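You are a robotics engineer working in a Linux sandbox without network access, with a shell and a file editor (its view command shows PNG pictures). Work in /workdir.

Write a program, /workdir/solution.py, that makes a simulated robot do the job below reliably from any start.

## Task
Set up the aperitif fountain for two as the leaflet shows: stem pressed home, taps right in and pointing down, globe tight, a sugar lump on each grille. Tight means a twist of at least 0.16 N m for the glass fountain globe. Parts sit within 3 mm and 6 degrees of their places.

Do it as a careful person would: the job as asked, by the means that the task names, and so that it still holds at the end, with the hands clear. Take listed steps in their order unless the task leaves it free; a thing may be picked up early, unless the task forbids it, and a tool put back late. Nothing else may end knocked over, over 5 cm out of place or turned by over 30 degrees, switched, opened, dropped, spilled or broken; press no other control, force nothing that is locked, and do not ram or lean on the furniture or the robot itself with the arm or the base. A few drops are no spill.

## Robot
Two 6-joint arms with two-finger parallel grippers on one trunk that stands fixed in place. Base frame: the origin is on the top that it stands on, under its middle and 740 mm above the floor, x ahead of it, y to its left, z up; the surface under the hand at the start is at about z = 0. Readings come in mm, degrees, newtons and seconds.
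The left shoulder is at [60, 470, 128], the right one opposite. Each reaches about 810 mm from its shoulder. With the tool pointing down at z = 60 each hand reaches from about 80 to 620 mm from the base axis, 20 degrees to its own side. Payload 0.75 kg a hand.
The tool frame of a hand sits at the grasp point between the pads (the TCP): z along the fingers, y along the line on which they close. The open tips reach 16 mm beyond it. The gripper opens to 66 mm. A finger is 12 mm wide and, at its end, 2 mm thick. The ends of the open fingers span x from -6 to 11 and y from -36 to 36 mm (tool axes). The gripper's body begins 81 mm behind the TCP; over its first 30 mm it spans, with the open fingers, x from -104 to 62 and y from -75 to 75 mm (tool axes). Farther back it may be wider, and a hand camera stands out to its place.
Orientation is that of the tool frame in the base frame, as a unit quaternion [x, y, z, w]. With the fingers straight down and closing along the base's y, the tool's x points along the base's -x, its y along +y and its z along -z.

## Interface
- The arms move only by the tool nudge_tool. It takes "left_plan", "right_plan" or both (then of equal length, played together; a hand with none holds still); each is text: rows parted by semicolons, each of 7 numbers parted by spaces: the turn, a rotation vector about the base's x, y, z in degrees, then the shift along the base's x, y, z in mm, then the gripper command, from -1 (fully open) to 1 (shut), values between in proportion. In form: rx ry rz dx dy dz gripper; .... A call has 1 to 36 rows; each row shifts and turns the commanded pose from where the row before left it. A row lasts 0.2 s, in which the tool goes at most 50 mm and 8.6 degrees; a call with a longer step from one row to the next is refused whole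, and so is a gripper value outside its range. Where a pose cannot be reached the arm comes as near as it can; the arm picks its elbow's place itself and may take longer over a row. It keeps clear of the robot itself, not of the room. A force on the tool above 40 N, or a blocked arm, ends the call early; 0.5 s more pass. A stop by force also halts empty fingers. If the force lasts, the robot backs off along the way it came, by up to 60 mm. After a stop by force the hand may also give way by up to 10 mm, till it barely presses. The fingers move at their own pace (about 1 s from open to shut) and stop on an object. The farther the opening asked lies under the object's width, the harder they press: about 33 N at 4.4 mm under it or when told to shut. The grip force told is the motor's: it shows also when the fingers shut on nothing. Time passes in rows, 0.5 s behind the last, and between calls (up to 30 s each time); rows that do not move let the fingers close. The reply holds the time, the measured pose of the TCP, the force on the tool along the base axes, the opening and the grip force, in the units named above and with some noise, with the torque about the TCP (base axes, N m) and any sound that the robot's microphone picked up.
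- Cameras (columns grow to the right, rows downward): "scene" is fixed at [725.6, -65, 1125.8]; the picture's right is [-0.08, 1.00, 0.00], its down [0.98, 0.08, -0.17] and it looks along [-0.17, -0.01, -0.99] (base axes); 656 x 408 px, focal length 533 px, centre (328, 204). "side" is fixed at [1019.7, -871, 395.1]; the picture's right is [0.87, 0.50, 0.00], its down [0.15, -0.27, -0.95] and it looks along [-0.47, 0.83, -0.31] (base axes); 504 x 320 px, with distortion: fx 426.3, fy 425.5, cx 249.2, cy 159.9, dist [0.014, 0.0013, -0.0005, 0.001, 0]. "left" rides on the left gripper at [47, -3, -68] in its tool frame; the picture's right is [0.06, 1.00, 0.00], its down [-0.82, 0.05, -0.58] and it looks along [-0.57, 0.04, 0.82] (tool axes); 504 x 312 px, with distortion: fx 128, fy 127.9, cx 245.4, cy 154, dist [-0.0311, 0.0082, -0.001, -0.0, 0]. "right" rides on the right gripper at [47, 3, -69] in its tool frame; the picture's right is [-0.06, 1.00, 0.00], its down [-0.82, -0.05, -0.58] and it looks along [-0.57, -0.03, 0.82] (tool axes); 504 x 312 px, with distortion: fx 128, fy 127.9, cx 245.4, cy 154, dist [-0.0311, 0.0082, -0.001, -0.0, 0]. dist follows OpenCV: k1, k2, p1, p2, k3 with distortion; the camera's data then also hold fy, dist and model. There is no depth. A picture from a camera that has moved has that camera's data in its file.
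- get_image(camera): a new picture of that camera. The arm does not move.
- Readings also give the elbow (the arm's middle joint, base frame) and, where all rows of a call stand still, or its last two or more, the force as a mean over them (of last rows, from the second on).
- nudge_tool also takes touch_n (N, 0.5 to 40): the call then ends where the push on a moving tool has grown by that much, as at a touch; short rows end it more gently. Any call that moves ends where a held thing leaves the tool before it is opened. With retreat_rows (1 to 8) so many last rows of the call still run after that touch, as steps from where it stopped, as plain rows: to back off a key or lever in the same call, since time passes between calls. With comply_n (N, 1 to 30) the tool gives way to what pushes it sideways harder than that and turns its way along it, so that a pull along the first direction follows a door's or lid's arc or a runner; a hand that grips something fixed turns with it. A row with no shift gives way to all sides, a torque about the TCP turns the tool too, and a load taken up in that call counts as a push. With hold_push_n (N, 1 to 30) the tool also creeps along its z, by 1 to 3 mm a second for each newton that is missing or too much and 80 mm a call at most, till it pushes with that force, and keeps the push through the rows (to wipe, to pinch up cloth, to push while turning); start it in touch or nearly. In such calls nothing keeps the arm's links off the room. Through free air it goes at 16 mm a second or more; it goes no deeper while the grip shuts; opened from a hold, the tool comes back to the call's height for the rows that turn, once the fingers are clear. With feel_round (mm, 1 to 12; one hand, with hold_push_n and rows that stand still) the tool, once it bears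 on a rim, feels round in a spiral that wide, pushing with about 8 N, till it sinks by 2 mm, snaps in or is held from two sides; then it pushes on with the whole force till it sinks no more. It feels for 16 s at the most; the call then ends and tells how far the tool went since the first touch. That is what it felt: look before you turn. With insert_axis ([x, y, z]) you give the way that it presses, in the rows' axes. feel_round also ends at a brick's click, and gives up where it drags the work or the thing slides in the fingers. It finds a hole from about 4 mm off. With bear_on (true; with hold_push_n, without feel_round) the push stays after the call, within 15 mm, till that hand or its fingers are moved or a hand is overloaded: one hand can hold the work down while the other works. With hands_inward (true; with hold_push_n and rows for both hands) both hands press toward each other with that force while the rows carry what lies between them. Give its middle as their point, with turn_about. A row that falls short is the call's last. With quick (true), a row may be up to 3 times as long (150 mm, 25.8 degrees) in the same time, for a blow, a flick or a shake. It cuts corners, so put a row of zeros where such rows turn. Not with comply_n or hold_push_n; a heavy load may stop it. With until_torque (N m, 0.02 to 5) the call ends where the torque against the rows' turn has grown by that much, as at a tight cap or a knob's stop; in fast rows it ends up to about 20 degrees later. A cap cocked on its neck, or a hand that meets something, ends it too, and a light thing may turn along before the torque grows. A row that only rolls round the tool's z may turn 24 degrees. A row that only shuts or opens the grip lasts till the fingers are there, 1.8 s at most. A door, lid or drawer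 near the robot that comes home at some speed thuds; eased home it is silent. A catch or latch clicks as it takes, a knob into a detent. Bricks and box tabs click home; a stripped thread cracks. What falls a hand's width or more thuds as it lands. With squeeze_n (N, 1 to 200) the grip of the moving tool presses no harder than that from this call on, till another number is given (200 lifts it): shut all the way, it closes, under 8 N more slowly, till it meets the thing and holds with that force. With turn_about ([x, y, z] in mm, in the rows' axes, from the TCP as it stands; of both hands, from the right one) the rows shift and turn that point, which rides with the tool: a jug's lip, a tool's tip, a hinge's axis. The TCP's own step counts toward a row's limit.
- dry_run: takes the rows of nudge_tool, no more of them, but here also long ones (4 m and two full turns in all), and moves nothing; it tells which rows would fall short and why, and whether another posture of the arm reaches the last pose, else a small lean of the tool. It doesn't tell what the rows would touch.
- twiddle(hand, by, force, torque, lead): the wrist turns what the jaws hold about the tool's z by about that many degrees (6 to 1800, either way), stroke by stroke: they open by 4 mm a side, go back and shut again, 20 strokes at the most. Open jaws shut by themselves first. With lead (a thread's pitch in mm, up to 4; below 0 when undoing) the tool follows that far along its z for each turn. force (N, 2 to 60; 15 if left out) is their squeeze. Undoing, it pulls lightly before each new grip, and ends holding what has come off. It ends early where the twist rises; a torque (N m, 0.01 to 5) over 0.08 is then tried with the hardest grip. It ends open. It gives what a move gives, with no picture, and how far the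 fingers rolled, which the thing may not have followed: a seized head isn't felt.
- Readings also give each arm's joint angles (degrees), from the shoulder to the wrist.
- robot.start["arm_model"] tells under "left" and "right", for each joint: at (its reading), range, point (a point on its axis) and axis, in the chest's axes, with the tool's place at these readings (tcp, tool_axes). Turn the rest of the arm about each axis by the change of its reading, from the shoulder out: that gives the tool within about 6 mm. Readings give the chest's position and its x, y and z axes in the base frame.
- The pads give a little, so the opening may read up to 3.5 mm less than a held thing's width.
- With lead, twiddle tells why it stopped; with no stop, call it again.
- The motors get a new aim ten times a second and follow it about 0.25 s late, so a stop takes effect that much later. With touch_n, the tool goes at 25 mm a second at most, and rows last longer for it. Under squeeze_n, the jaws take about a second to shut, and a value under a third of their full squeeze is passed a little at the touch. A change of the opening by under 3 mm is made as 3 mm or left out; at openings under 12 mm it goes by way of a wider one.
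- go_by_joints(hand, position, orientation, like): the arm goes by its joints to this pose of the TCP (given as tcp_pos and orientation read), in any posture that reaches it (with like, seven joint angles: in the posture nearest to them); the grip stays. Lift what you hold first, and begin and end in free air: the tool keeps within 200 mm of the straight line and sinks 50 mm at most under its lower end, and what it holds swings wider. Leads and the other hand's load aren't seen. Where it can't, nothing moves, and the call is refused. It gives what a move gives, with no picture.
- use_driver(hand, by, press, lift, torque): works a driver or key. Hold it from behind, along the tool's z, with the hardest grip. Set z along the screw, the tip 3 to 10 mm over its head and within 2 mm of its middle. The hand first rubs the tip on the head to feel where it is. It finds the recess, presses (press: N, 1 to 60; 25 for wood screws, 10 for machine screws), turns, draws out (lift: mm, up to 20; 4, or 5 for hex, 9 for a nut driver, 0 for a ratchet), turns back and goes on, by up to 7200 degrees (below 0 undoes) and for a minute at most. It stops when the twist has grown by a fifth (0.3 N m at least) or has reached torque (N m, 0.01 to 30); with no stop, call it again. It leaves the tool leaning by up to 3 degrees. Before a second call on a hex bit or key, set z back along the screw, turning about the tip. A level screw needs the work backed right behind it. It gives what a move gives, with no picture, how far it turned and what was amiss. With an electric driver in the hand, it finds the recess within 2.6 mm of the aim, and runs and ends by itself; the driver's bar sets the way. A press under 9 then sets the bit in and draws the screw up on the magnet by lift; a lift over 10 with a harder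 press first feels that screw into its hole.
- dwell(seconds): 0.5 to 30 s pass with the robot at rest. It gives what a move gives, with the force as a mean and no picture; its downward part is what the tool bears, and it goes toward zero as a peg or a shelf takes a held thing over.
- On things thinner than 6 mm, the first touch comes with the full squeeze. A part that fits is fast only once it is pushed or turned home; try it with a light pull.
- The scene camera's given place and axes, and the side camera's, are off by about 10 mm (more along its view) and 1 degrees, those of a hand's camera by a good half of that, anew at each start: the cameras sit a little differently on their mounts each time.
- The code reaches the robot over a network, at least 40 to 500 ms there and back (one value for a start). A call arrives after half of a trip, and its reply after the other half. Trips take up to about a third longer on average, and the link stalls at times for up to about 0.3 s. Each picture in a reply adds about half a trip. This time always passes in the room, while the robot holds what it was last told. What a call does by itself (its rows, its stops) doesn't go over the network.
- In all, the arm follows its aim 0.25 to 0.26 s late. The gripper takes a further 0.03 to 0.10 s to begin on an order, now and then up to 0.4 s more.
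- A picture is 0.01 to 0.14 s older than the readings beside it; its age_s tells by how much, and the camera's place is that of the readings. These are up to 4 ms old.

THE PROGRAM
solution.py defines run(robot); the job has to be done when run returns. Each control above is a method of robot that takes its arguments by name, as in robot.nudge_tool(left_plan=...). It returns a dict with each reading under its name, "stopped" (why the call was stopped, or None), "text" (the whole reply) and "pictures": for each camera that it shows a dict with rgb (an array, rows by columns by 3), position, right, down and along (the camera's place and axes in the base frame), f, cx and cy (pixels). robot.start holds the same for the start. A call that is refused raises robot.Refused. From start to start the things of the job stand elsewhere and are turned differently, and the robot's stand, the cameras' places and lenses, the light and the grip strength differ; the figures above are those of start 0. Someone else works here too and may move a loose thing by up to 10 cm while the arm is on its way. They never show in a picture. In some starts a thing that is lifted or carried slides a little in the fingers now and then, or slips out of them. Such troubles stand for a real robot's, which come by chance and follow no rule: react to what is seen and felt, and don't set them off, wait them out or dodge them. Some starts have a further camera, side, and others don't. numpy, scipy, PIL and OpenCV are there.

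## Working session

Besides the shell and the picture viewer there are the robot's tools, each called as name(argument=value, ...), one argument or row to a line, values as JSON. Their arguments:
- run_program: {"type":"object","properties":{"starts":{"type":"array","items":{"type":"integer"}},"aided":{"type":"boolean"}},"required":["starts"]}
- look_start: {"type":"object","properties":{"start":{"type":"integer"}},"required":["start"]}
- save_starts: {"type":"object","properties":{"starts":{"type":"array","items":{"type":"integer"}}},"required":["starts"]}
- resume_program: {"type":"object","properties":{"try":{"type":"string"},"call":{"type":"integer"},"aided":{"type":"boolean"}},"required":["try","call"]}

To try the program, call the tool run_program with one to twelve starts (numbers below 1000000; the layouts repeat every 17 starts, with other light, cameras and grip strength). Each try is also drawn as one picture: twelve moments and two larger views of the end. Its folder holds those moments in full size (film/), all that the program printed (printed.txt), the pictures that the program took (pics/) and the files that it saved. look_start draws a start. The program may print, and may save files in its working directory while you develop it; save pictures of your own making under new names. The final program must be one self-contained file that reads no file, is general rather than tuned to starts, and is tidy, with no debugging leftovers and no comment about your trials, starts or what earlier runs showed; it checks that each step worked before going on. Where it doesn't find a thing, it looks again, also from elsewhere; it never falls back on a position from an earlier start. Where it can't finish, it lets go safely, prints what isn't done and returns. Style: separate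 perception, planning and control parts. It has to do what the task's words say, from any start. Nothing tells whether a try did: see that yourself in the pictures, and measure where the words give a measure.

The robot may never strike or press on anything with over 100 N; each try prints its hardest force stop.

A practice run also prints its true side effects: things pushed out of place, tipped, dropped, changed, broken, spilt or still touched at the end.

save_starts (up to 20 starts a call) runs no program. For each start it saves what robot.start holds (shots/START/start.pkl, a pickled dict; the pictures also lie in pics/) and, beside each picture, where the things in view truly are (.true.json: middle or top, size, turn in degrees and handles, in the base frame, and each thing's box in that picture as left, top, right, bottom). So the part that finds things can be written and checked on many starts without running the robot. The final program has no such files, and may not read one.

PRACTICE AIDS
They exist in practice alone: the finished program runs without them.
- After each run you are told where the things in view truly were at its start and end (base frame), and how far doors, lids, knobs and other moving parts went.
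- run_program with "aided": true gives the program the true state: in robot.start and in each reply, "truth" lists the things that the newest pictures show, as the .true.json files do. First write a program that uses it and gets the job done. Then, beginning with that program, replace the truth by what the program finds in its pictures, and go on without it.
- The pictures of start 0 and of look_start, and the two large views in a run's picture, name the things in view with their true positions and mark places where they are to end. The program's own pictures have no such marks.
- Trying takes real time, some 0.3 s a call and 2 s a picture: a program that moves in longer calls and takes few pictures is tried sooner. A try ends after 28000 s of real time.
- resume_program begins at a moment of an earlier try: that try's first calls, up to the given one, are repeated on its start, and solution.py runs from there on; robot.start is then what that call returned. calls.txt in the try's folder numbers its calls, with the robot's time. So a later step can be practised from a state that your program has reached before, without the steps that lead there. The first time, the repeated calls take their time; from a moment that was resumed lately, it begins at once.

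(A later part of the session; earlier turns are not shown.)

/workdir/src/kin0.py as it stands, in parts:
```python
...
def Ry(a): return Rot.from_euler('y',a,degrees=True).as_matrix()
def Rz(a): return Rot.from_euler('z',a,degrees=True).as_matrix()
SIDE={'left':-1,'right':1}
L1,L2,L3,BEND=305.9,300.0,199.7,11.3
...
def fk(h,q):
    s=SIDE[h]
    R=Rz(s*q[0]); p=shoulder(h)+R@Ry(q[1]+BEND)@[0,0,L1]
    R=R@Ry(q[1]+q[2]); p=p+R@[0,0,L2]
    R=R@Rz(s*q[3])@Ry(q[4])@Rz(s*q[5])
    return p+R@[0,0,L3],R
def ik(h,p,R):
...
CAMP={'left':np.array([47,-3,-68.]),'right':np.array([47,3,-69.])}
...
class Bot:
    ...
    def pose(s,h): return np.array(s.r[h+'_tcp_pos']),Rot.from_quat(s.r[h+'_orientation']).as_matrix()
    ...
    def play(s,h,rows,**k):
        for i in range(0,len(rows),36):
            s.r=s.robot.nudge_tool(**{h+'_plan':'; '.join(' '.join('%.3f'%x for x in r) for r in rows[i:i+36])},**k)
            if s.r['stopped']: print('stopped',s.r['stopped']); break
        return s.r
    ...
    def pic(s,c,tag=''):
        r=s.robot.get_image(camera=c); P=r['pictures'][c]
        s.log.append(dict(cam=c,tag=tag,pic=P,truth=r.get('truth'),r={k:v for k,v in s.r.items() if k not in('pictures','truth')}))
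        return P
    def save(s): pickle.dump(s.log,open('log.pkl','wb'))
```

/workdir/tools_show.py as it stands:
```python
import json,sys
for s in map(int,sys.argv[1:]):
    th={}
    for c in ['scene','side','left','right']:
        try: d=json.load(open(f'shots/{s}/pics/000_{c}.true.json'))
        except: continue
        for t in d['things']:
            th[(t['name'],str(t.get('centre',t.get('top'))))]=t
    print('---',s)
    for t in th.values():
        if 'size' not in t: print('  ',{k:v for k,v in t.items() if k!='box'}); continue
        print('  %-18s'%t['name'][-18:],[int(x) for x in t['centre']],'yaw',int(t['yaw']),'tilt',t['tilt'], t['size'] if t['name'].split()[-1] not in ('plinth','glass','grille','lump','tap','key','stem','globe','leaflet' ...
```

View /workdir/v/a.jpg

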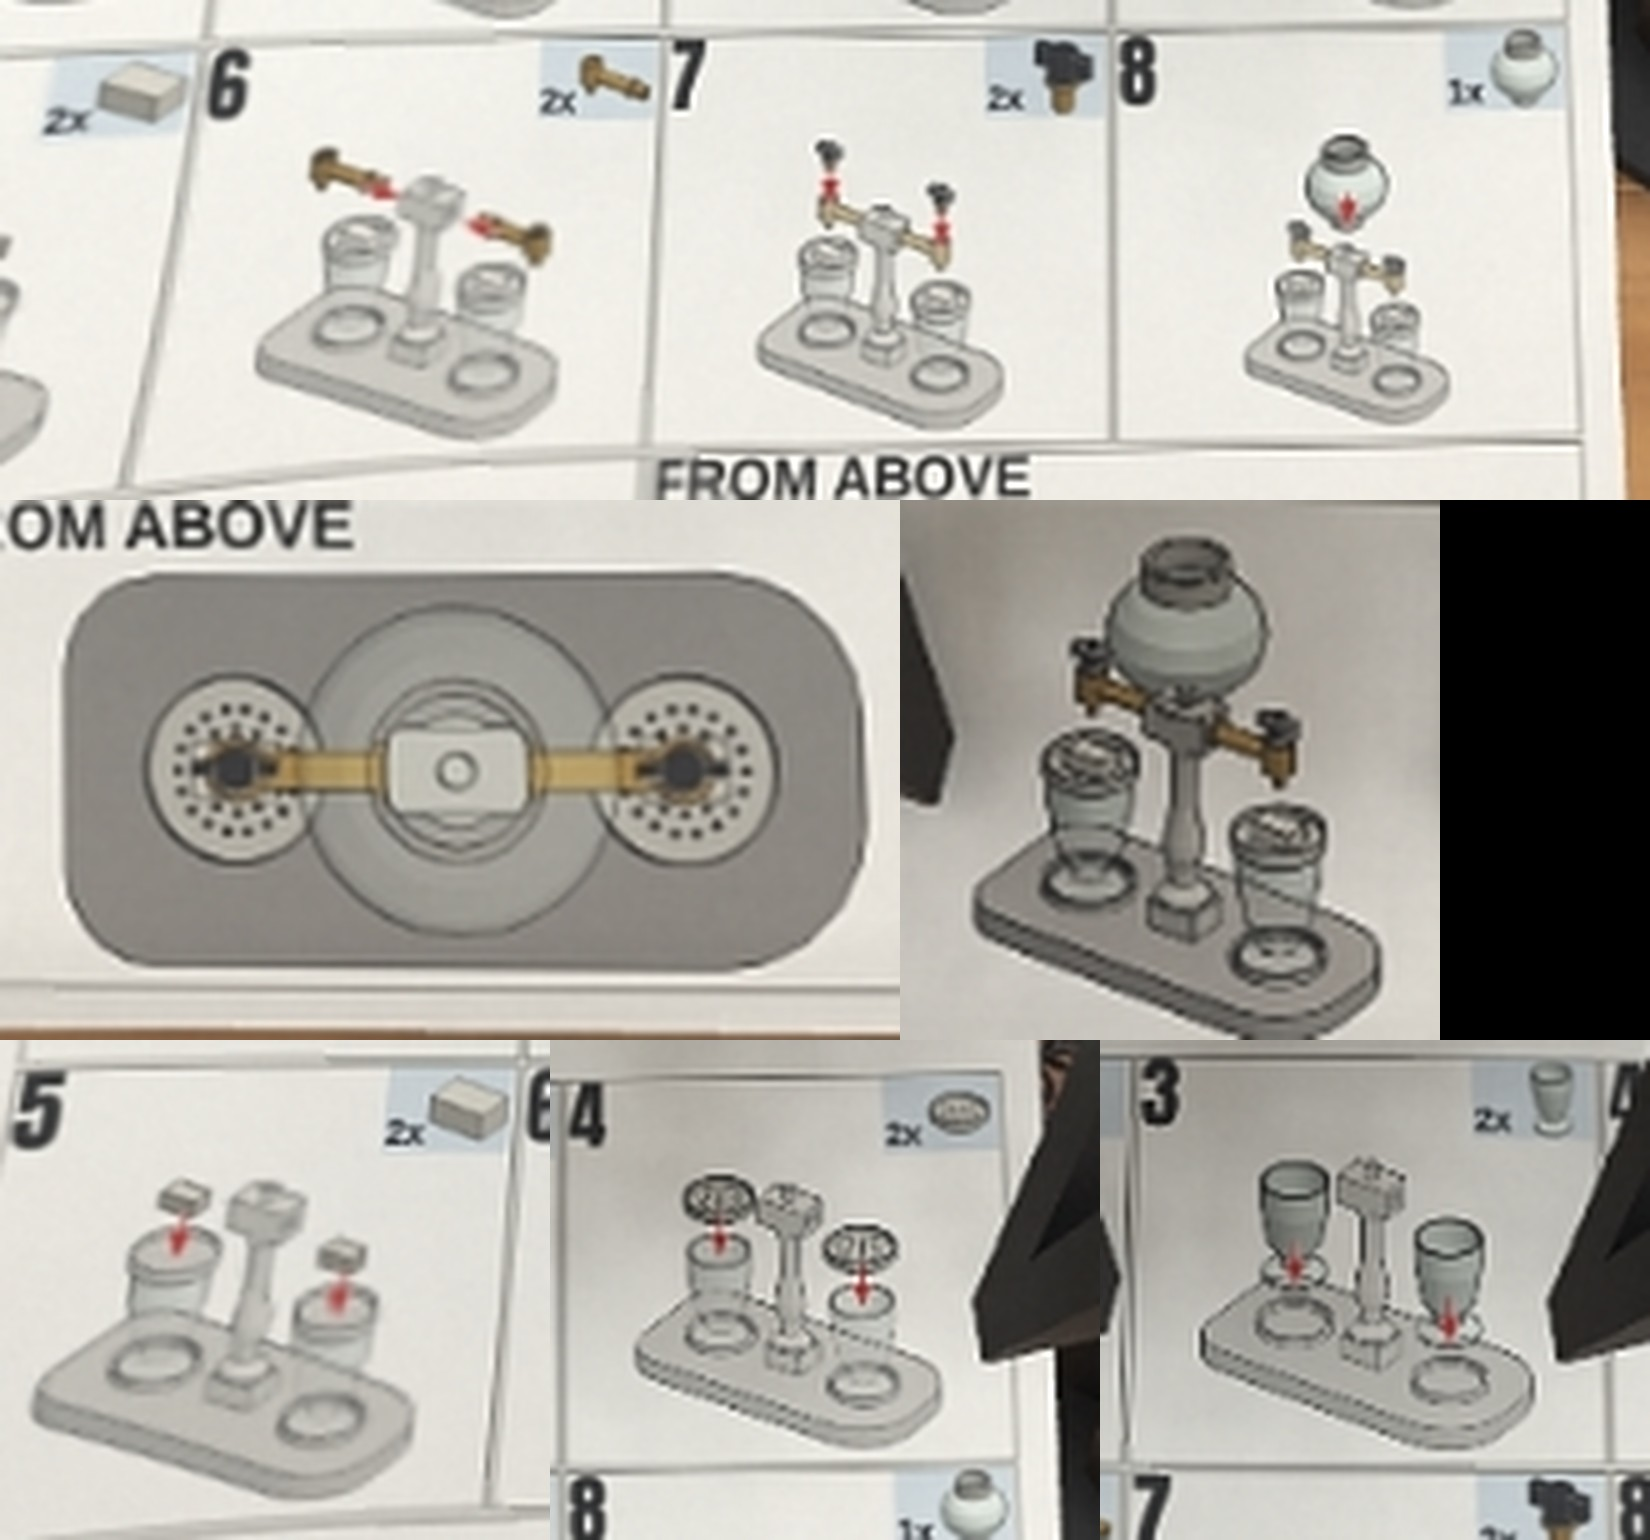

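```bash
cd /workdir
cat >> src/kin0.py <<'EOF'
class Bot2(Bot):
    def __init__(s,robot):
        Bot.__init__(s,robot); s.cmd={h:s.pose(h) for h in SIDE}
    def move(s,h,p,R,v=40,w=8,quiet=False,**k):
        p0,R0=s.cmd[h]; t0=time.time(); ts=s.r['t']; p=np.array(p,float)
        s.play(h,s.rows(p0,R0,p,R,s.grip[h],v,w),**k); s.cmd[h]=(p,R)
        p1,R1=s.pose(h)
        if not quiet: print(h,'move to',np.round(p),'err',np.round(p1-p,1),np.round(Rot.from_matrix(R1@R.T).as_rotvec(degrees=True),1),'q',s.q(h),'F',s.r[h+'_contact_force'])
    def qmove(s,h,q1,q0=None,quiet=False):
        q0=s.qcmd(h) if q0 is None else q0
        n=int(max(2,np.ceil(np.abs(q1-q0).max()/3)))
        while True:
            ps=[s.cmd[h]]+[fk(h,q0+(q1-q0)*(i+1)/n) for i in range(n)]
            rows=[np.r_[Rot.from_matrix(b[1]@a[1].T).as_rotvec(degrees=True),b[0]-a[0],s.grip[h]] for a,b in zip(ps,ps[1:])]
            if max(np.linalg.norm(r[:3]) for r in rows)<8.4 and max(np.linalg.norm(r[3:6]) for r in rows)<45: break
            n+=3
        s.play(h,rows); s.cmd[h]=p,R=ps[-1]; p1,R1=s.pose(h)
        if not quiet: print(h,'qmove to',np.round(p),'err',np.round(p1-p,1),np.round(Rot.from_matrix(R1@R.T).as_rotvec(degrees=True),1),'dq',np.round(s.q(h)-q1,1),'F',s.r[h+'_contact_force'])
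    def qcmd(s,h):
        qs=ik(h,*s.cmd[h]); q=s.q(h)
        return min(qs,key=lambda a:np.abs(a-q).sum()) if qs else q
HANDPTS=np.array([[x,y,z] for x in(-6,11) for y in(-38,38) for z in(16,)]+[[x,y,-30] for x in(-20,20) for y in(-55,55)]+[[x,y,z] for x in(-104,-50,0,62) for y in(-75,-30,30,75) for z in(-81,-120)]+[[60,y,-55] for y in(-20,20)]+[[x,y,-200] for x in(-45,45) for y in(-45,45)],float)
def clearance(p,R,things):
    P=HANDPTS@R.T+p; c=P[:,2].min()-8
    for t in things:
        if 'size' not in t:
            d=np.maximum(np.linalg.norm(P[:,:2]-t['centre'][:2],axis=1)-130,P[:,2]-100)
        elif 'leaflet' in t['name']:
            L=(P-t['centre'])@Rz(t['yaw']); d=np.maximum.reduce([np.abs(L[:,0])-215,P[:,2]-270,(-L[:,1]-96+P[:,2]*0.52)*0.88])
        elif 'board' in t['name'] or 'plinth' in t['name']:
            L=(P-t['centre'])@Rz(t['yaw']); d=(np.abs(L)-np.array(t['size'])/2).max(1)
        else:
            r=max(t['size'])/2+5; d=np.maximum(np.linalg.norm(P[:,:2]-t['centre'][:2],axis=1)-r,P[:,2]-min(t['foot_top_z'][1],112))
        c=min(c,d.min())
    return c
def path_clear(h,q0,q1,things): return min(clearance(*fk(h,q0+(q1-q0)*t),things) for t in np.linspace(0,1,14))
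def travel(b,h,q1,things,need=14):
    q0=b.qcmd(h)
    if path_clear(h,q0,q1,things)>need: b.qmove(h,q1); return True
    for lift in (12,20,30):
        a=q0-[0,lift,0,0,0,0]; c=q1-[0,lift,0,0,0,0]
        if min(path_clear(h,q0,a,things),path_clear(h,a,c,things),path_clear(h,c,q1,things))>need:
            b.qmove(h,a,quiet=True); b.qmove(h,c,quiet=True); b.qmove(h,q1); return True
    return False
def survey_poses(h,c,things,n,rng,dist=(95,120)):
    out=[]
    for i in range(3000):
        R=Rz(rng.uniform(0,360))@Ry(180-rng.uniform(0,65))@Rz(rng.uniform(0,360))
        a=np.radians(rng.uniform(0,30)); d=np.array([-np.sin(a),0,np.cos(a)])
        p=np.array(c)-R@(CAMP[h]+d*rng.uniform(*dist))
        qs=[q for q in ik(h,p,R) if abs(q[3])<85 and q[2]>25 and q[1]<62 and 15<q[4]<118 and abs(q[5])<165]
        if qs and clearance(p,R,things)>17: out.append((qs[0],R@d))
        if len(out)>150: break
    if not out: return []
    sel=[min(out,key=lambda o:o[1][2])]
    while len(sel)<n: sel.append(min(out,key=lambda o:max(o[1]@s[1] for s in sel)))
    return sorted([s[0] for s in sel],key=lambda q:q[5])
EOF
cat src/kin0.py > solution.py; cat >> solution.py <<'EOF'
def run(robot):
    b=Bot2(robot); rng=np.random.default_rng(0); things=robot.start['truth']
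    park={'left':np.array([0,-20,100,0,90,0.]),'right':np.array([0,-20,100,0,90,0.])}
    for h in SIDE: print(travel(b,h,park[h],things))
    b.pic('scene'); b.pic('side')
    for h in SIDE:
        for t in things:
            n=t['name'].split()[-1]
            if 'board' in t['name'] or n in('leaflet','t-shirt'): continue
            if n!='plinth' and t['centre'][1]*SIDE[h]>0: continue
            for q in survey_poses(h,t['centre'],things,7 if n in('stem','globe','plinth','tap') else 4,rng,(110,150) if n in('stem','globe','plinth','glass') else (95,115)):
                if travel(b,h,q,things):
                    b.pic(h,n); b.log[-1]['thing']=t; b.log[-1]['qcmd']=q
                    if rng.random()<0.3: b.pic('scene'); b.pic('side')
        travel(b,h,park[h],things)
    b.save()
EOF
```

```text
(no output)
```

run_program(
  starts=[3],
  aided=true,
)

```text
start 3: the program ran to its end; ended at 597 s after 279 calls; force stops 0; side effects: none; picture: runs/004_start3/film.png
truly, at the start (base frame, mm): marble fountain plinth middle [447.0, 36.0, 19.0], turned -12.0 degrees; aperitif glass middle [512.0, -185.0, 49.0], turned 60.0 degrees; sugar grille middle [639.0, -171.0, 16.0], turned 79.0 degrees; sugar lump middle [595.0, -369.0, 14.0], turned 131.0 degrees; brass fountain tap middle [537.0, -297.0, 28.0], turned -90.0 degrees; black tap key middle [516.0, -478.0, 8.0], turned -10.0 degrees; aperitif glass middle [493.0, 183.0, 49.0], turned 4.0 degrees; sugar grille middle [618.0, 289.0, 16.0], turned 176.0 degrees; sugar lump middle [589.0, 454.0, 11.0], turned 140.0 degrees; brass fountain tap middle [484.0, 411.0, 18.0], turned -60.0 degrees; black tap key middle [577.0, 334.0, 16.0], turned 103.0 degrees; fountain stem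 middle [404.0, 315.0, 20.0], turned 100.0 degrees; glass fountain globe middle [391.0, -180.0, 60.0], turned 124.0 degrees; striped t-shirt middle [326.0, -576.0, 31.0], its own corners (two of the hem, then the upper outer ends) [[292.0, -548.0, 2.0], [350.0, -559.0, 1.0], [412.0, -544.0, 1.0], [278.0, -613.0, 1.0]], the middle of its top edge [390.0, -595.0, 19.0], 20% lying open; aperitif fountain leaflet middle [193.0, -32.0, 133.0], turned 91.0 degrees; board with fountain stem middle [514.0, 305.0, 15.0], turned 87.0 degrees
truly, at the end (base frame, mm): marble fountain plinth middle [447.0, 36.0, 19.0], turned -12.0 degrees; aperitif glass middle [512.0, -185.0, 49.0], turned 60.0 degrees; sugar grille middle [639.0, -171.0, 16.0], turned 78.0 degrees; sugar lump middle [595.0, -369.0, 14.0], turned 130.0 degrees; brass fountain tap middle [537.0, -297.0, 28.0], turned -90.0 degrees; black tap key middle [516.0, -478.0, 8.0], turned -10.0 degrees; aperitif glass middle [555.0, 202.0, 49.0], turned 9.0 degrees; sugar grille middle [618.0, 289.0, 16.0], turned 176.0 degrees; sugar lump middle [589.0, 454.0, 11.0], turned 140.0 degrees; brass fountain tap middle [484.0, 411.0, 18.0], turned -60.0 degrees; black tap key middle [577.0, 334.0, 16.0], turned 103.0 degrees; fountain stem middle [404.0, 315.0, 20.0], turned 100.0 degrees; glass fountain globe middle [390.0, -179.0, 60.0], turned 125.0 degrees; board with fountain stem middle [514.0, 305.0, 15.0], turned 87.0 degrees; striped t-shirt middle [326.0, -576.0, 31.0], its own corners (two of the hem, then the upper outer ends) [[292.0, -548.0, 2.0], [350.0, -559.0, 1.0], [412.0, -544.0, 1.0], [278.0, -613.0, 1.0]], the middle of its top edge [390.0, -595.0, 19.0], 20% lying open; board with fountain globe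 middle [512.0, -305.0, 15.0], turned 90.0 degrees
 -23.2] F [0.2, 0.4, 0.4]
right qmove to [ 527. -318.   85.] err [-37.9 122.2  36.1] [-14.2  -2.9  26.8] dq [ 20.    8.7 -19.5 -18.4  12.2 -13.4] F [1.1, 0.8, 0.8]
right qmove to [ 527. -318.   85.] err [-38.1 122.1  34.5] [-14.4  -2.6  26.8] dq [ 20.    8.7 -19.  -18.4  12.  -13.3] F [1.8, 2.9, 1.5]
right qmove to [ 527. -318.   85.] err [-38.1 122.   34.1] [-14.3  -2.7  26.9] dq [ 19.9   8.7 -19.  -18.4  12.  -13.3] F [1.5, 2.3, 0.5]
right qmove to [ 527. -318.   85.] err [-37.9 122.   33.9] [-14.3  -2.7  26.9] dq [ 19.9   8.7 -18.9 -18.4  12.  -13.3] F [0.3, 1.6, 0.6]
right qmove to [ 527. -318.   85.] err [-37.9 122.   33.6] [-14.4  -2.6  26.9] dq [ 19.9   8.7 -18.9 -18.4  11.9 -13.3] F [0.5, 1.6, 1.1]
right qmove to [ 527. -496.   59.] err [-37.  120.5  41.4] [13.5 -0.9 27. ] dq [15.2 -0.2 -1.2  4.8 13.1 -9.6] F [0.9, 0.5, 1.2]
right qmove to [ 525. -435.   45.] err [-38.  119.8  41.2] [14.4 18.1 19.6] dq [  8.9   6.3 -16.5  15.7  27.  -13.4] F [1.2, 0.2, 1.3]
right qmove to [ 529. -467.   61.] err [-38.2 121.9  41. ] [-4.7  6.7 29.1] dq [19.3 -9.7 14.3 -7.8 -3.5 -9.4] F [-1.4, -0.2, 0.5]
right qmove to [ 503. -469.   60.] err [-38.4 119.2  30.5] [-16.4   1.   25.6] dq [ 20.8  -3.    7.7 -11.9   7.   -2.8] F [3.0, 1.3, -2.0]
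right qmove to [ 407. -249.  114.] err [-37.3 120.6  42.1] [ 14.2 -25.7   7.4] dq [ 20.6   2.7   4.   48.9   0.8 -51.9] F [-1.5, -0.2, 2.7]
right qmove to [ 407. -249.  114.] err [-37.7 120.7  40.5] [ 14.2 -25.5   7.4] dq [ 20.6   2.9   4.1  49.    1.  -51.9] F [-0.9, -0.1, 1.7]
right qmove to [ 407. -249.  114.] err [-37.8 120.6  40.2] [ 14.3 -25.4   7.6] dq [ 20.6   2.9   4.1  49.    1.  -51.9] F [-1.1, 0.9, 2.1]
right qmove to [ 407. -249.  114.] err [-37.9 120.6  40. ] [ 14.3 -25.4   7.6] dq [ 20.5   2.9   4.2  49.    1.  -51.9] F [-0.7, 0.6, 2.1]
right qmove to [ 407. -249.  114.] err [-37.9 120.5  39.7] [ 14.1 -25.3   7.4] dq [ 20.5   2.9   4.2  49.    1.  -51.9] F [-0.8, -0.3, 2.2]
right qmove to [ 404. -238.  125.] err [-39.  118.2  24. ] [  8.7 -24.6  10.6] dq [ 20.7   0.9   5.5  67.1 -23.3 -71. ] F [0.7, -0.7, -1.2]
stopped stopped in row 3 (right hand): the arm was blocked (upper arm on something outside); the commanded pose is now the measured one
right qmove to [ 396. -115.  120.] err [-38.8 104.6 142.5] [25.   8.1 23.9] dq [  3.5   5.6 -45.6  16.1  10.7 -25.3] F [-0.5, -1.1, 1.4]
right qmove to [ 344. -470.  286.] err [-37.3 107.5  68.7] [ 18.6 -14.9  20.9] dq [  8.7 -10.4  -0.5  20.2  -4.1  -8.1] F [0.4, -0.1, 1.1]
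```

```bash
cd /workdir; sed -n '1,22p' runs/004_start3/printed.txt | cut -c1-170; grep -n -B2 -A1 stopped runs/004_start3/printed.txt | cut -c1-200; awk '{print NR": "$0}' runs/004_start3/printed.txt | sed -n '40,60p' | cut -c1-170
```

```text
left qmove to [344. 470. 286.] err [ 2.3 -1.6  1.4] [-0.7  0.8 -0.3] dq [-0.2  1.1 -1.3  0.8  1.1 -0.5] F [4.8, -0.4, 2.3]
True
right qmove to [ 344. -470.  286.] err [ 3.4 -0.1  0.3] [-0.6  0.4 -0. ] dq [ 0.5  0.9 -0.9 -0.7  0.3  0.4] F [2.8, -0.9, 1.7]
True
left qmove to [469.  53.  77.] err [-0.9  4.2  0.3] [1.2 2.1 0.1] dq [-0.4  4.4 -8.5  0.6  6.3  1.4] F [-3.6, 2.8, 0.6]
left qmove to [420.  16.  86.] err [-1.1  4.2 -8.5] [2.  2.6 0.2] dq [-0.4  3.2 -4.7  0.9  4.3 -1. ] F [-3.6, 6.1, -1.2]
left qmove to [445.  35.  79.] err [-1.3  2.5  5. ] [-0.1  0.8 -0.7] dq [-0.4 -0.2 -0.5  0.5  1.7 -0.5] F [0.4, -0.4, 0.7]
left qmove to [423.  70.  85.] err [-0.1  2.9  6.4] [-0.7 -0.1 -0.3] dq [-0.5 -0.9  0.4  3.1  0.2 -3.4] F [-0.4, 0.8, 1.8]
left qmove to [421.  43.  75.] err [-1.   2.3  6.2] [-0.8 -0.4 -0.1] dq [-0.1 -1.4  1.4  0.2 -0.8 -0.3] F [1.5, -1.2, 1.6]
left qmove to [410.  29.  89.] err [ 1.   1.9 14. ] [-0.5 -1.  -0.1] dq [ 0.  -1.6  0.7 -0.7  0.1 -0.1] F [-0.1, -0.4, 0.6]
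left qmove to [431.  31.  83.] err [-2.7  0.4 -0.5] [ 1.4 -0.3 -0.1] dq [ 0.6  0.6 -1.  -1.1  1.3  0.2] F [-4.7, 6.8, -1.1]
left qmove to [519. 243. 105.] err [-0.1  0.7  5.1] [-0.6  0.3 -0.3] dq [-0.2 -0.1 -0.5  0.   1.   0.4] F [-0.1, 0.3, 0.8]
left qmove to [506. 224. 126.] err [-0.9  2.3  7.5] [ 0.6 -0.8 -0.1] dq [ 0.2 -0.9  0.2 -0.9  0.3  0.1] F [1.1, -0.7, 1.8]
left qmove to [437. 183. 112.] err [-1.2  0.8  7. ] [-0.1 -0.8 -0.3] dq [ 0.2 -0.8  0.4 -0.5  0.3 -0. ] F [-0.5, -1.1, 1.9]
left qmove to [515. 245.  93.] err [-2.2  1.6  4.5] [ 1.  -0.1 -0.7] dq [ 0.2 -0.4 -0.5 -0.9  1.   0.5] F [2.0, -0.9, 0.4]
left qmove to [633. 301.  73.] err [0.8 1.2 2.9] [-0.6  0.8 -0.7] dq [-0.2  1.7 -3.5  0.2  2.4  1.4] F [-0.6, 0.0, 0.3]
left qmove to [625. 289.  71.] err [ -2.1   4.1 -19.7] [-0.4  2.5 -1. ] dq [-0.8  2.5 -0.9  0.3  2.1 -0.7] F [6.3, 0.3, -0.8]
left qmove to [627. 270.  73.] err [-2.   4.  -1.7] [-0.7  1.  -0.5] dq [-0.7  0.1  0.2  1.7  0.8 -1.8] F [-6.6, 2.5, -0.7]
left qmove to [628. 295.  73.] err [1. 1. 5.] [-0.3 -0.5 -0.6] dq [-0.2 -0.6  0.3  0.2 -0.7 -0.5] F [-0.3, 0.2, 1.2]
left qmove to [590. 468.  68.] err [0.4 1.1 5.2] [-0.6 -0.2 -0.9] dq [-0.4  0.2 -1.2 -0.8  1.7  0.7] F [0.5, 0.0, 1.0]
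left qmove to [621. 462.  61.] err [-0.2  3.2  3.8] [-0.9  0.5  0.1] dq [-0.5  0.8 -1.8  0.7  1.6  0.6] F [1.3, 1.3, 1.5]
left qmove to [590. 489.  51.] err [0.5 2.5 6.1] [ 0.6 -0.6  0.3] dq [-0.  -0.7  0.1 -0.5 -0.1  0.2] F [1.8, 0.2, 2.0]
37-right qmove to [433.  22.  87.] err [-1.  -2.  -1.5] [0.1 0.5 0.3] dq [-0.2 -0.4  1.1  0.5 -0.4 -0.6] F [-2.7, -4.6, -0.9]
38-right qmove to [429.  17.  91.] err [ -0.9  -2.9 -23.2] [-2.4  0.8 -0.2] dq [ 0.2  2.2  0.  -1.8  0.4  1.4] F [4.0, 3.7, -0.1]
39:stopped stopped in row 26 (right hand): the arm was blocked (upper arm on something outside); the commanded pose is now the measured one
40:stopped stopped in row 4 (right hand): the arm was blocked (upper arm on something outside); the commanded pose is now the measured one
41-right qmove to [423.  43.  79.] err [  7.7 -14.8 141.3] [10.7 -3.5  0.2] dq [ -1.4 -14.4   1.5   0.8  -0.4  -2.2] F [-0.2, 1.9, 0.5]
42-right qmove to [417.  16.  83.] err [  8.8 -12.9 131.3] [10.4  1.9 -2.5] dq [ -2.8 -11.8  -5.5  16.    4.  -13.1] F [3.0, 4.3, 0.5]
43-right qmove to [425.   5.  91.] err [  8.4 -16.5 149.5] [ 6.1 -7.1 -7.6] dq [  0.2  -5.  -17.2  -3.6  15.4  -0.2] F [-2.6, -6.2, -2.5]
44:stopped stopped in row 5 (right hand): the arm was blocked (upper arm on something outside); the commanded pose is now the measured one
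45-right qmove to [427.  -4.  95.] err [  5.  -18.2 177.2] [-12.2 -28.5  24.3] dq [  7.2  -5.3 -19.3 -26.8  11.3 -28.8] F [-0.7, -0.9, -0.4]
--
69-right qmove to [ 407. -249.  114.] err [-37.9 120.5  39.7] [ 14.1 -25.3   7.4] dq [ 20.5   2.9   4.2  49.    1.  -51.9] F [-0.8, -0.3, 2.2]
70-right qmove to [ 404. -238.  125.] err [-39.  118.2  24. ] [  8.7 -24.6  10.6] dq [ 20.7   0.9   5.5  67.1 -23.3 -71. ] F [0.7, -0.7, -1.2]
71:stopped stopped in row 3 (right hand): the arm was blocked (upper arm on something outside); the commanded pose is now the measured one
72-right qmove to [ 396. -115.  120.] err [-38.8 104.6 142.5] [25.   8.1 23.9] dq [  3.5   5.6 -45.6  16.1  10.7 -25.3] F [-0.5, -1.1, 1.4]
40: stopped stopped in row 4 (right hand): the arm was blocked (upper arm on something outside); the commanded pose is now the measured one
41: right qmove to [423.  43.  79.] err [  7.7 -14.8 141.3] [10.7 -3.5  0.2] dq [ -1.4 -14.4   1.5   0.8  -0.4  -2.2] F [-0.2, 1.9, 0.5]
42: right qmove to [417.  16.  83.] err [  8.8 -12.9 131.3] [10.4  1.9 -2.5] dq [ -2.8 -11.8  -5.5  16.    4.  -13.1] F [3.0, 4.3, 0.5]
43: right qmove to [425.   5.  91.] err [  8.4 -16.5 149.5] [ 6.1 -7.1 -7.6] dq [  0.2  -5.  -17.2  -3.6  15.4  -0.2] F [-2.6, -6.2, -2.5]
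44: stopped stopped in row 5 (right hand): the arm was blocked (upper arm on something outside); the commanded pose is now the measured one
45: right qmove to [427.  -4.  95.] err [  5.  -18.2 177.2] [-12.2 -28.5  24.3] dq [  7.2  -5.3 -19.3 -26.8  11.3 -28.8] F [-0.7, -0.9, -0.4]
46: right qmove to [ 514. -243.  101.] err [-17.4  62.6  51.4] [-24.5  58.8  -8.7] dq [  8.7  21.9 -47.4   1.9  35.5  84.8] F [-2.5, -0.6, 0.5]
47: right qmove to [ 486. -138.  101.] err [  9.8 -40.7  42.6] [ 41.7  43.5 -99.3] dq [-32.9  -2.    1.7  91.5   5.3  75.4] F [1.7, 0.4, 1.8]
48: right qmove to [ 492. -234.   99.] err [ 7.  19.8 56.1] [-14.4 -89.7  -3.6] dq [  13.6    5.5   24.   119.7   27.1 -167. ] F [-2.4, -7.6, 34.7]
49: right qmove to [ 546. -200.  125.] err [ 1.6 25.5  8.2] [ 20.7 -62.1  59.5] dq [  -6.2  -24.8   61.8   83.1  -66.7 -144.5] F [-0.9, -0.6, 0.9]
50: right qmove to [ 602. -390.   71.] err [-28.5 120.5  79.7] [34.9 -7.2 24.3] dq [ 12.1  16.5 -27.2  31.7  20.9   0.9] F [0.7, -0.1, 0.9]
51: right qmove to [ 616. -386.   68.] err [-27.9 118.8  65.6] [ 16.6 -35.1  15.2] dq [  8.3  -3.1  15.5  68.   10.  -76.3] F [4.0, 0.7, -2.4]
52: right qmove to [ 626. -398.   58.] err [-28.9 120.3  86.3] [ -6.6 -37.3  20.7] dq [ 17.5 -29.3  43.1 -22.6 -46.5   9.4] F [0.2, 0.2, 1.8]
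53: right qmove to [ 586. -366.   66.] err [-26.5 117.   66.9] [-16.1 -26.7  28.6] dq [ 14.8  -5.6  14.7 -56.6   0.9  34.9] F [2.9, 2.7, -1.9]
54: right qmove to [ 550. -311.   84.] err [-30.7 117.3  55.4] [17.2 20.6  8.6] dq [ 11.3  11.1 -16.1  27.6  10.2  22.7] F [1.4, -1.0, 1.8]
55: right qmove to [ 540. -291.   87.] err [-30.4 117.5  55.3] [26.9 -1.6  6. ] dq [  7.4  -0.1   2.3  40.6   5.  -23.2] F [0.2, 0.4, 0.4]
56: right qmove to [ 527. -318.   85.] err [-37.9 122.2  36.1] [-14.2  -2.9  26.8] dq [ 20.    8.7 -19.5 -18.4  12.2 -13.4] F [1.1, 0.8, 0.8]
57: right qmove to [ 527. -318.   85.] err [-38.1 122.1  34.5] [-14.4  -2.6  26.8] dq [ 20.    8.7 -19.  -18.4  12.  -13.3] F [1.8, 2.9, 1.5]
58: right qmove to [ 527. -318.   85.] err [-38.1 122.   34.1] [-14.3  -2.7  26.9] dq [ 19.9   8.7 -19.  -18.4  12.  -13.3] F [1.5, 2.3, 0.5]
59: right qmove to [ 527. -318.   85.] err [-37.9 122.   33.9] [-14.3  -2.7  26.9] dq [ 19.9   8.7 -18.9 -18.4  12.  -13.3] F [0.3, 1.6, 0.6]
60: right qmove to [ 527. -318.   85.] err [-37.9 122.   33.6] [-14.4  -2.6  26.9] dq [ 19.9   8.7 -18.9 -18.4  11.9 -13.3] F [0.5, 1.6, 1.1]
```

```bash
cd /workdir; cat > crop.py <<'EOF'
import pickle,sys,numpy as np,cv2
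def proj(P,X):
    C=np.stack([P['right'],P['down'],P['along']],1); x=(np.array(X,float)-P['position'])@C
    u=x[...,:2]/x[...,2:]; r2=(u**2).sum(-1,keepdims=True); k=P.get('dist',[0]*5)
    return u*(1+k[0]*r2+k[1]*r2*r2)*P['f']+[P['cx'],P['cy']], x[...,2]
def sheet(tiles,cols,fn):
    while len(tiles)%cols: tiles.append(tiles[0]*0)
    cv2.imwrite(fn,np.vstack([np.hstack(tiles[i:i+cols]) for i in range(0,len(tiles),cols)]),[1,90])
def cut(P,uv,half,size,gamma=1.0):
    k=size/(2*half); M=np.array([[k,0,size/2-uv[0]*k],[0,k,size/2-uv[1]*k]])
    im=cv2.warpAffine(P['rgb'][...,::-1],M,(size,size),flags=cv2.INTER_LANCZOS4)
    return (255*(im/255.)**gamma).astype(np.uint8)
if __name__=='__main__':
    L=pickle.load(open(sys.argv[1]+'/log.pkl','rb')); tiles=[]
    for i,e in enumerate(L):
        if e['tag'] in sys.argv[2].split(',') and (len(sys.argv)<7 or e['cam']==sys.argv[6]):
            uv,d=proj(e['pic'],e['thing']['centre'])
            t=cut(e['pic'],uv,float(sys.argv[3])*128/d,int(sys.argv[4]),0.8); cv2.putText(t,str(i),(5,20),0,0.6,(0,0,255),2); tiles.append(t)
    sheet(tiles,int(sys.argv[5]),'v/a.jpg')
EOF
python3 crop.py runs/004_start3 stem 110 520 3 left; cp v/a.jpg v/b.jpg;  python3 crop.py runs/004_start3 tap,key 50 400 4 left
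```

```text
(no output)
```

View /workdir/v/b.jpg

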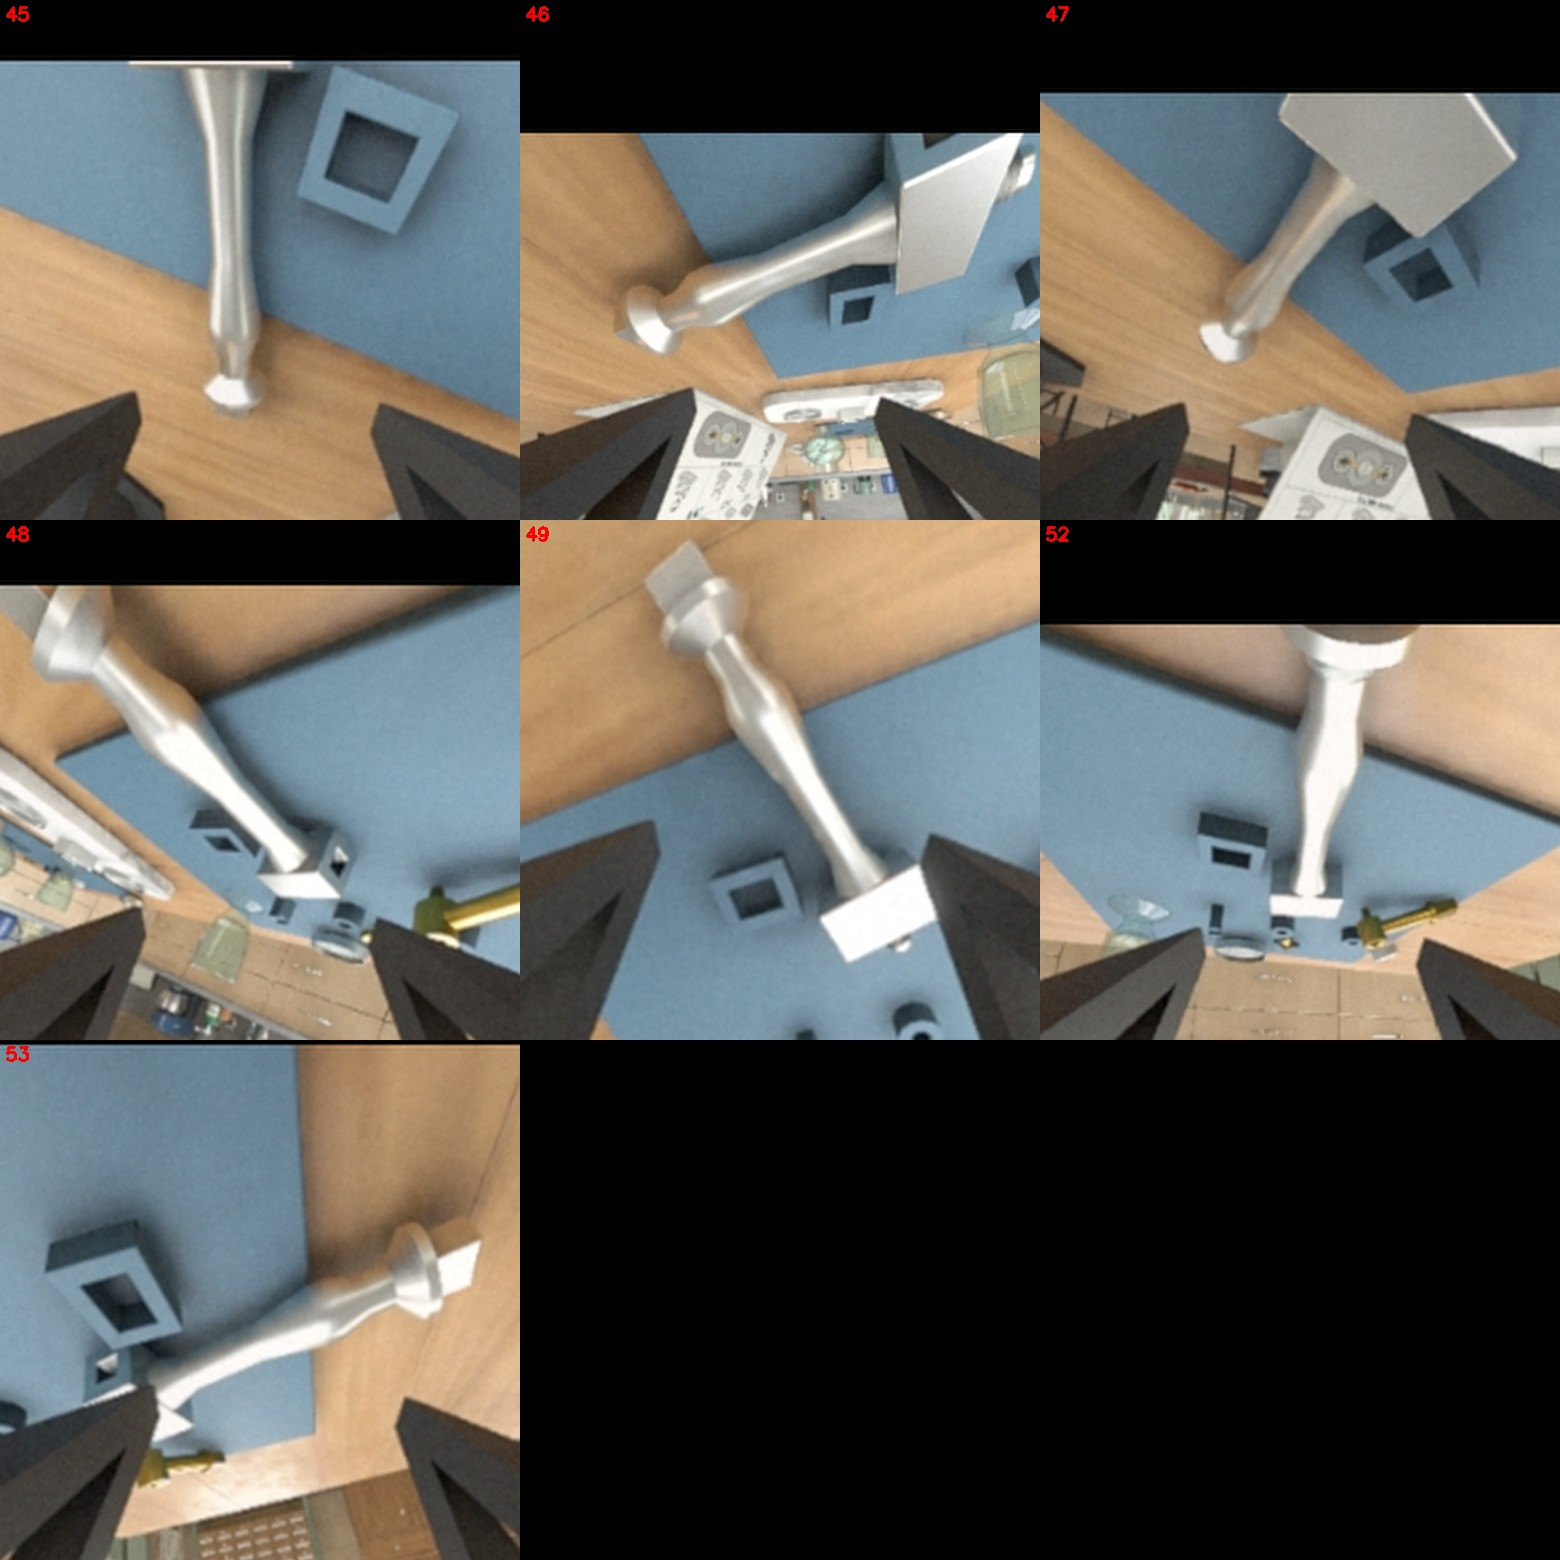

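View /workdir/v/a.jpg

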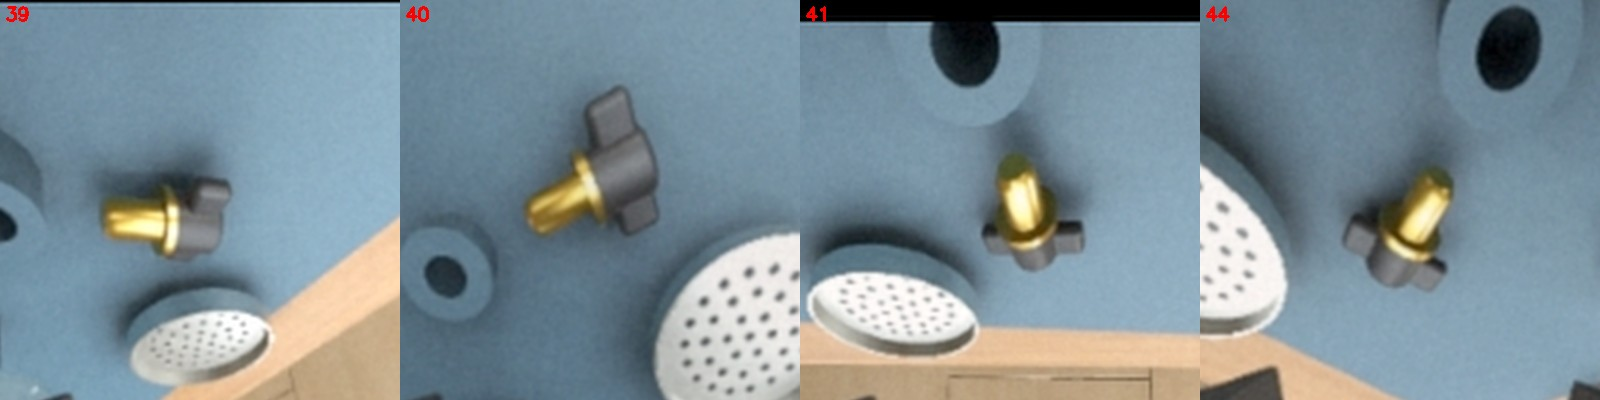

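```bash
cd /workdir; python3 crop.py runs/004_start3 plinth,glass,grille 75 400 4 left; cp v/a.jpg v/b.jpg;  python3 - <<'EOF'
import pickle
L=pickle.load(open('/workdir/runs/004_start3/log.pkl','rb'))
print([(i,e['cam'][0],e['tag']) for i,e in enumerate(L) if e['tag']])
EOF
```

```text
[(2, 'l', 'plinth'), (3, 'l', 'plinth'), (4, 'l', 'plinth'), (5, 'l', 'plinth'), (6, 'l', 'plinth'), (7, 'l', 'plinth'), (8, 'l', 'plinth'), (9, 'l', 'glass'), (10, 'l', 'glass'), (13, 'l', 'glass'), (14, 'l', 'glass'), (17, 'l', 'grille'), (20, 'l', 'grille'), (23, 'l', 'grille'), (26, 'l', 'grille'), (29, 'l', 'lump'), (32, 'l', 'lump'), (33, 'l', 'lump'), (36, 'l', 'lump'), (39, 'l', 'key'), (40, 'l', 'key'), (41, 'l', 'key'), (44, 'l', 'key'), (45, 'l', 'stem'), (46, 'l', 'stem'), (47, 'l', 'stem'), (48, 'l', 'stem'), (49, 'l', 'stem'), (52, 'l', 'stem'), (53, 'l', 'stem'), (56, 'r', 'plinth'), (59, 'r', 'plinth'), (60, 'r', 'plinth'), (61, 'r', 'plinth'), (64, 'r', 'plinth'), (67, 'r', 'plinth'), (68, 'r', 'plinth'), (69, 'r', 'glass'), (72, 'r', 'glass'), (73, 'r', 'glass'), (74, 'r', 'glass'), (77, 'r', 'lump'), (78, 'r', 'lump'), (79, 'r', 'lump'), (80, 'r', 'lump'), (81, 'r', 'tap'), (84, 'r', 'tap'), (85, 'r', 'tap'), (86, 'r', 'tap'), (89, 'r', 'tap'), (92, 'r', 'tap'), (95, 'r', 'tap'), (96, 'r', 'key'), (99, 'r', 'key'), (102, 'r', 'key'), (103, 'r', 'key'), (104, 'r', 'globe'), (107, 'r', 'globe'), (108, 'r', 'globe'), (109, 'r', 'globe'), (110, 'r', 'globe'), (111, 'r', 'globe'), (112, 'r', 'globe')]
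```

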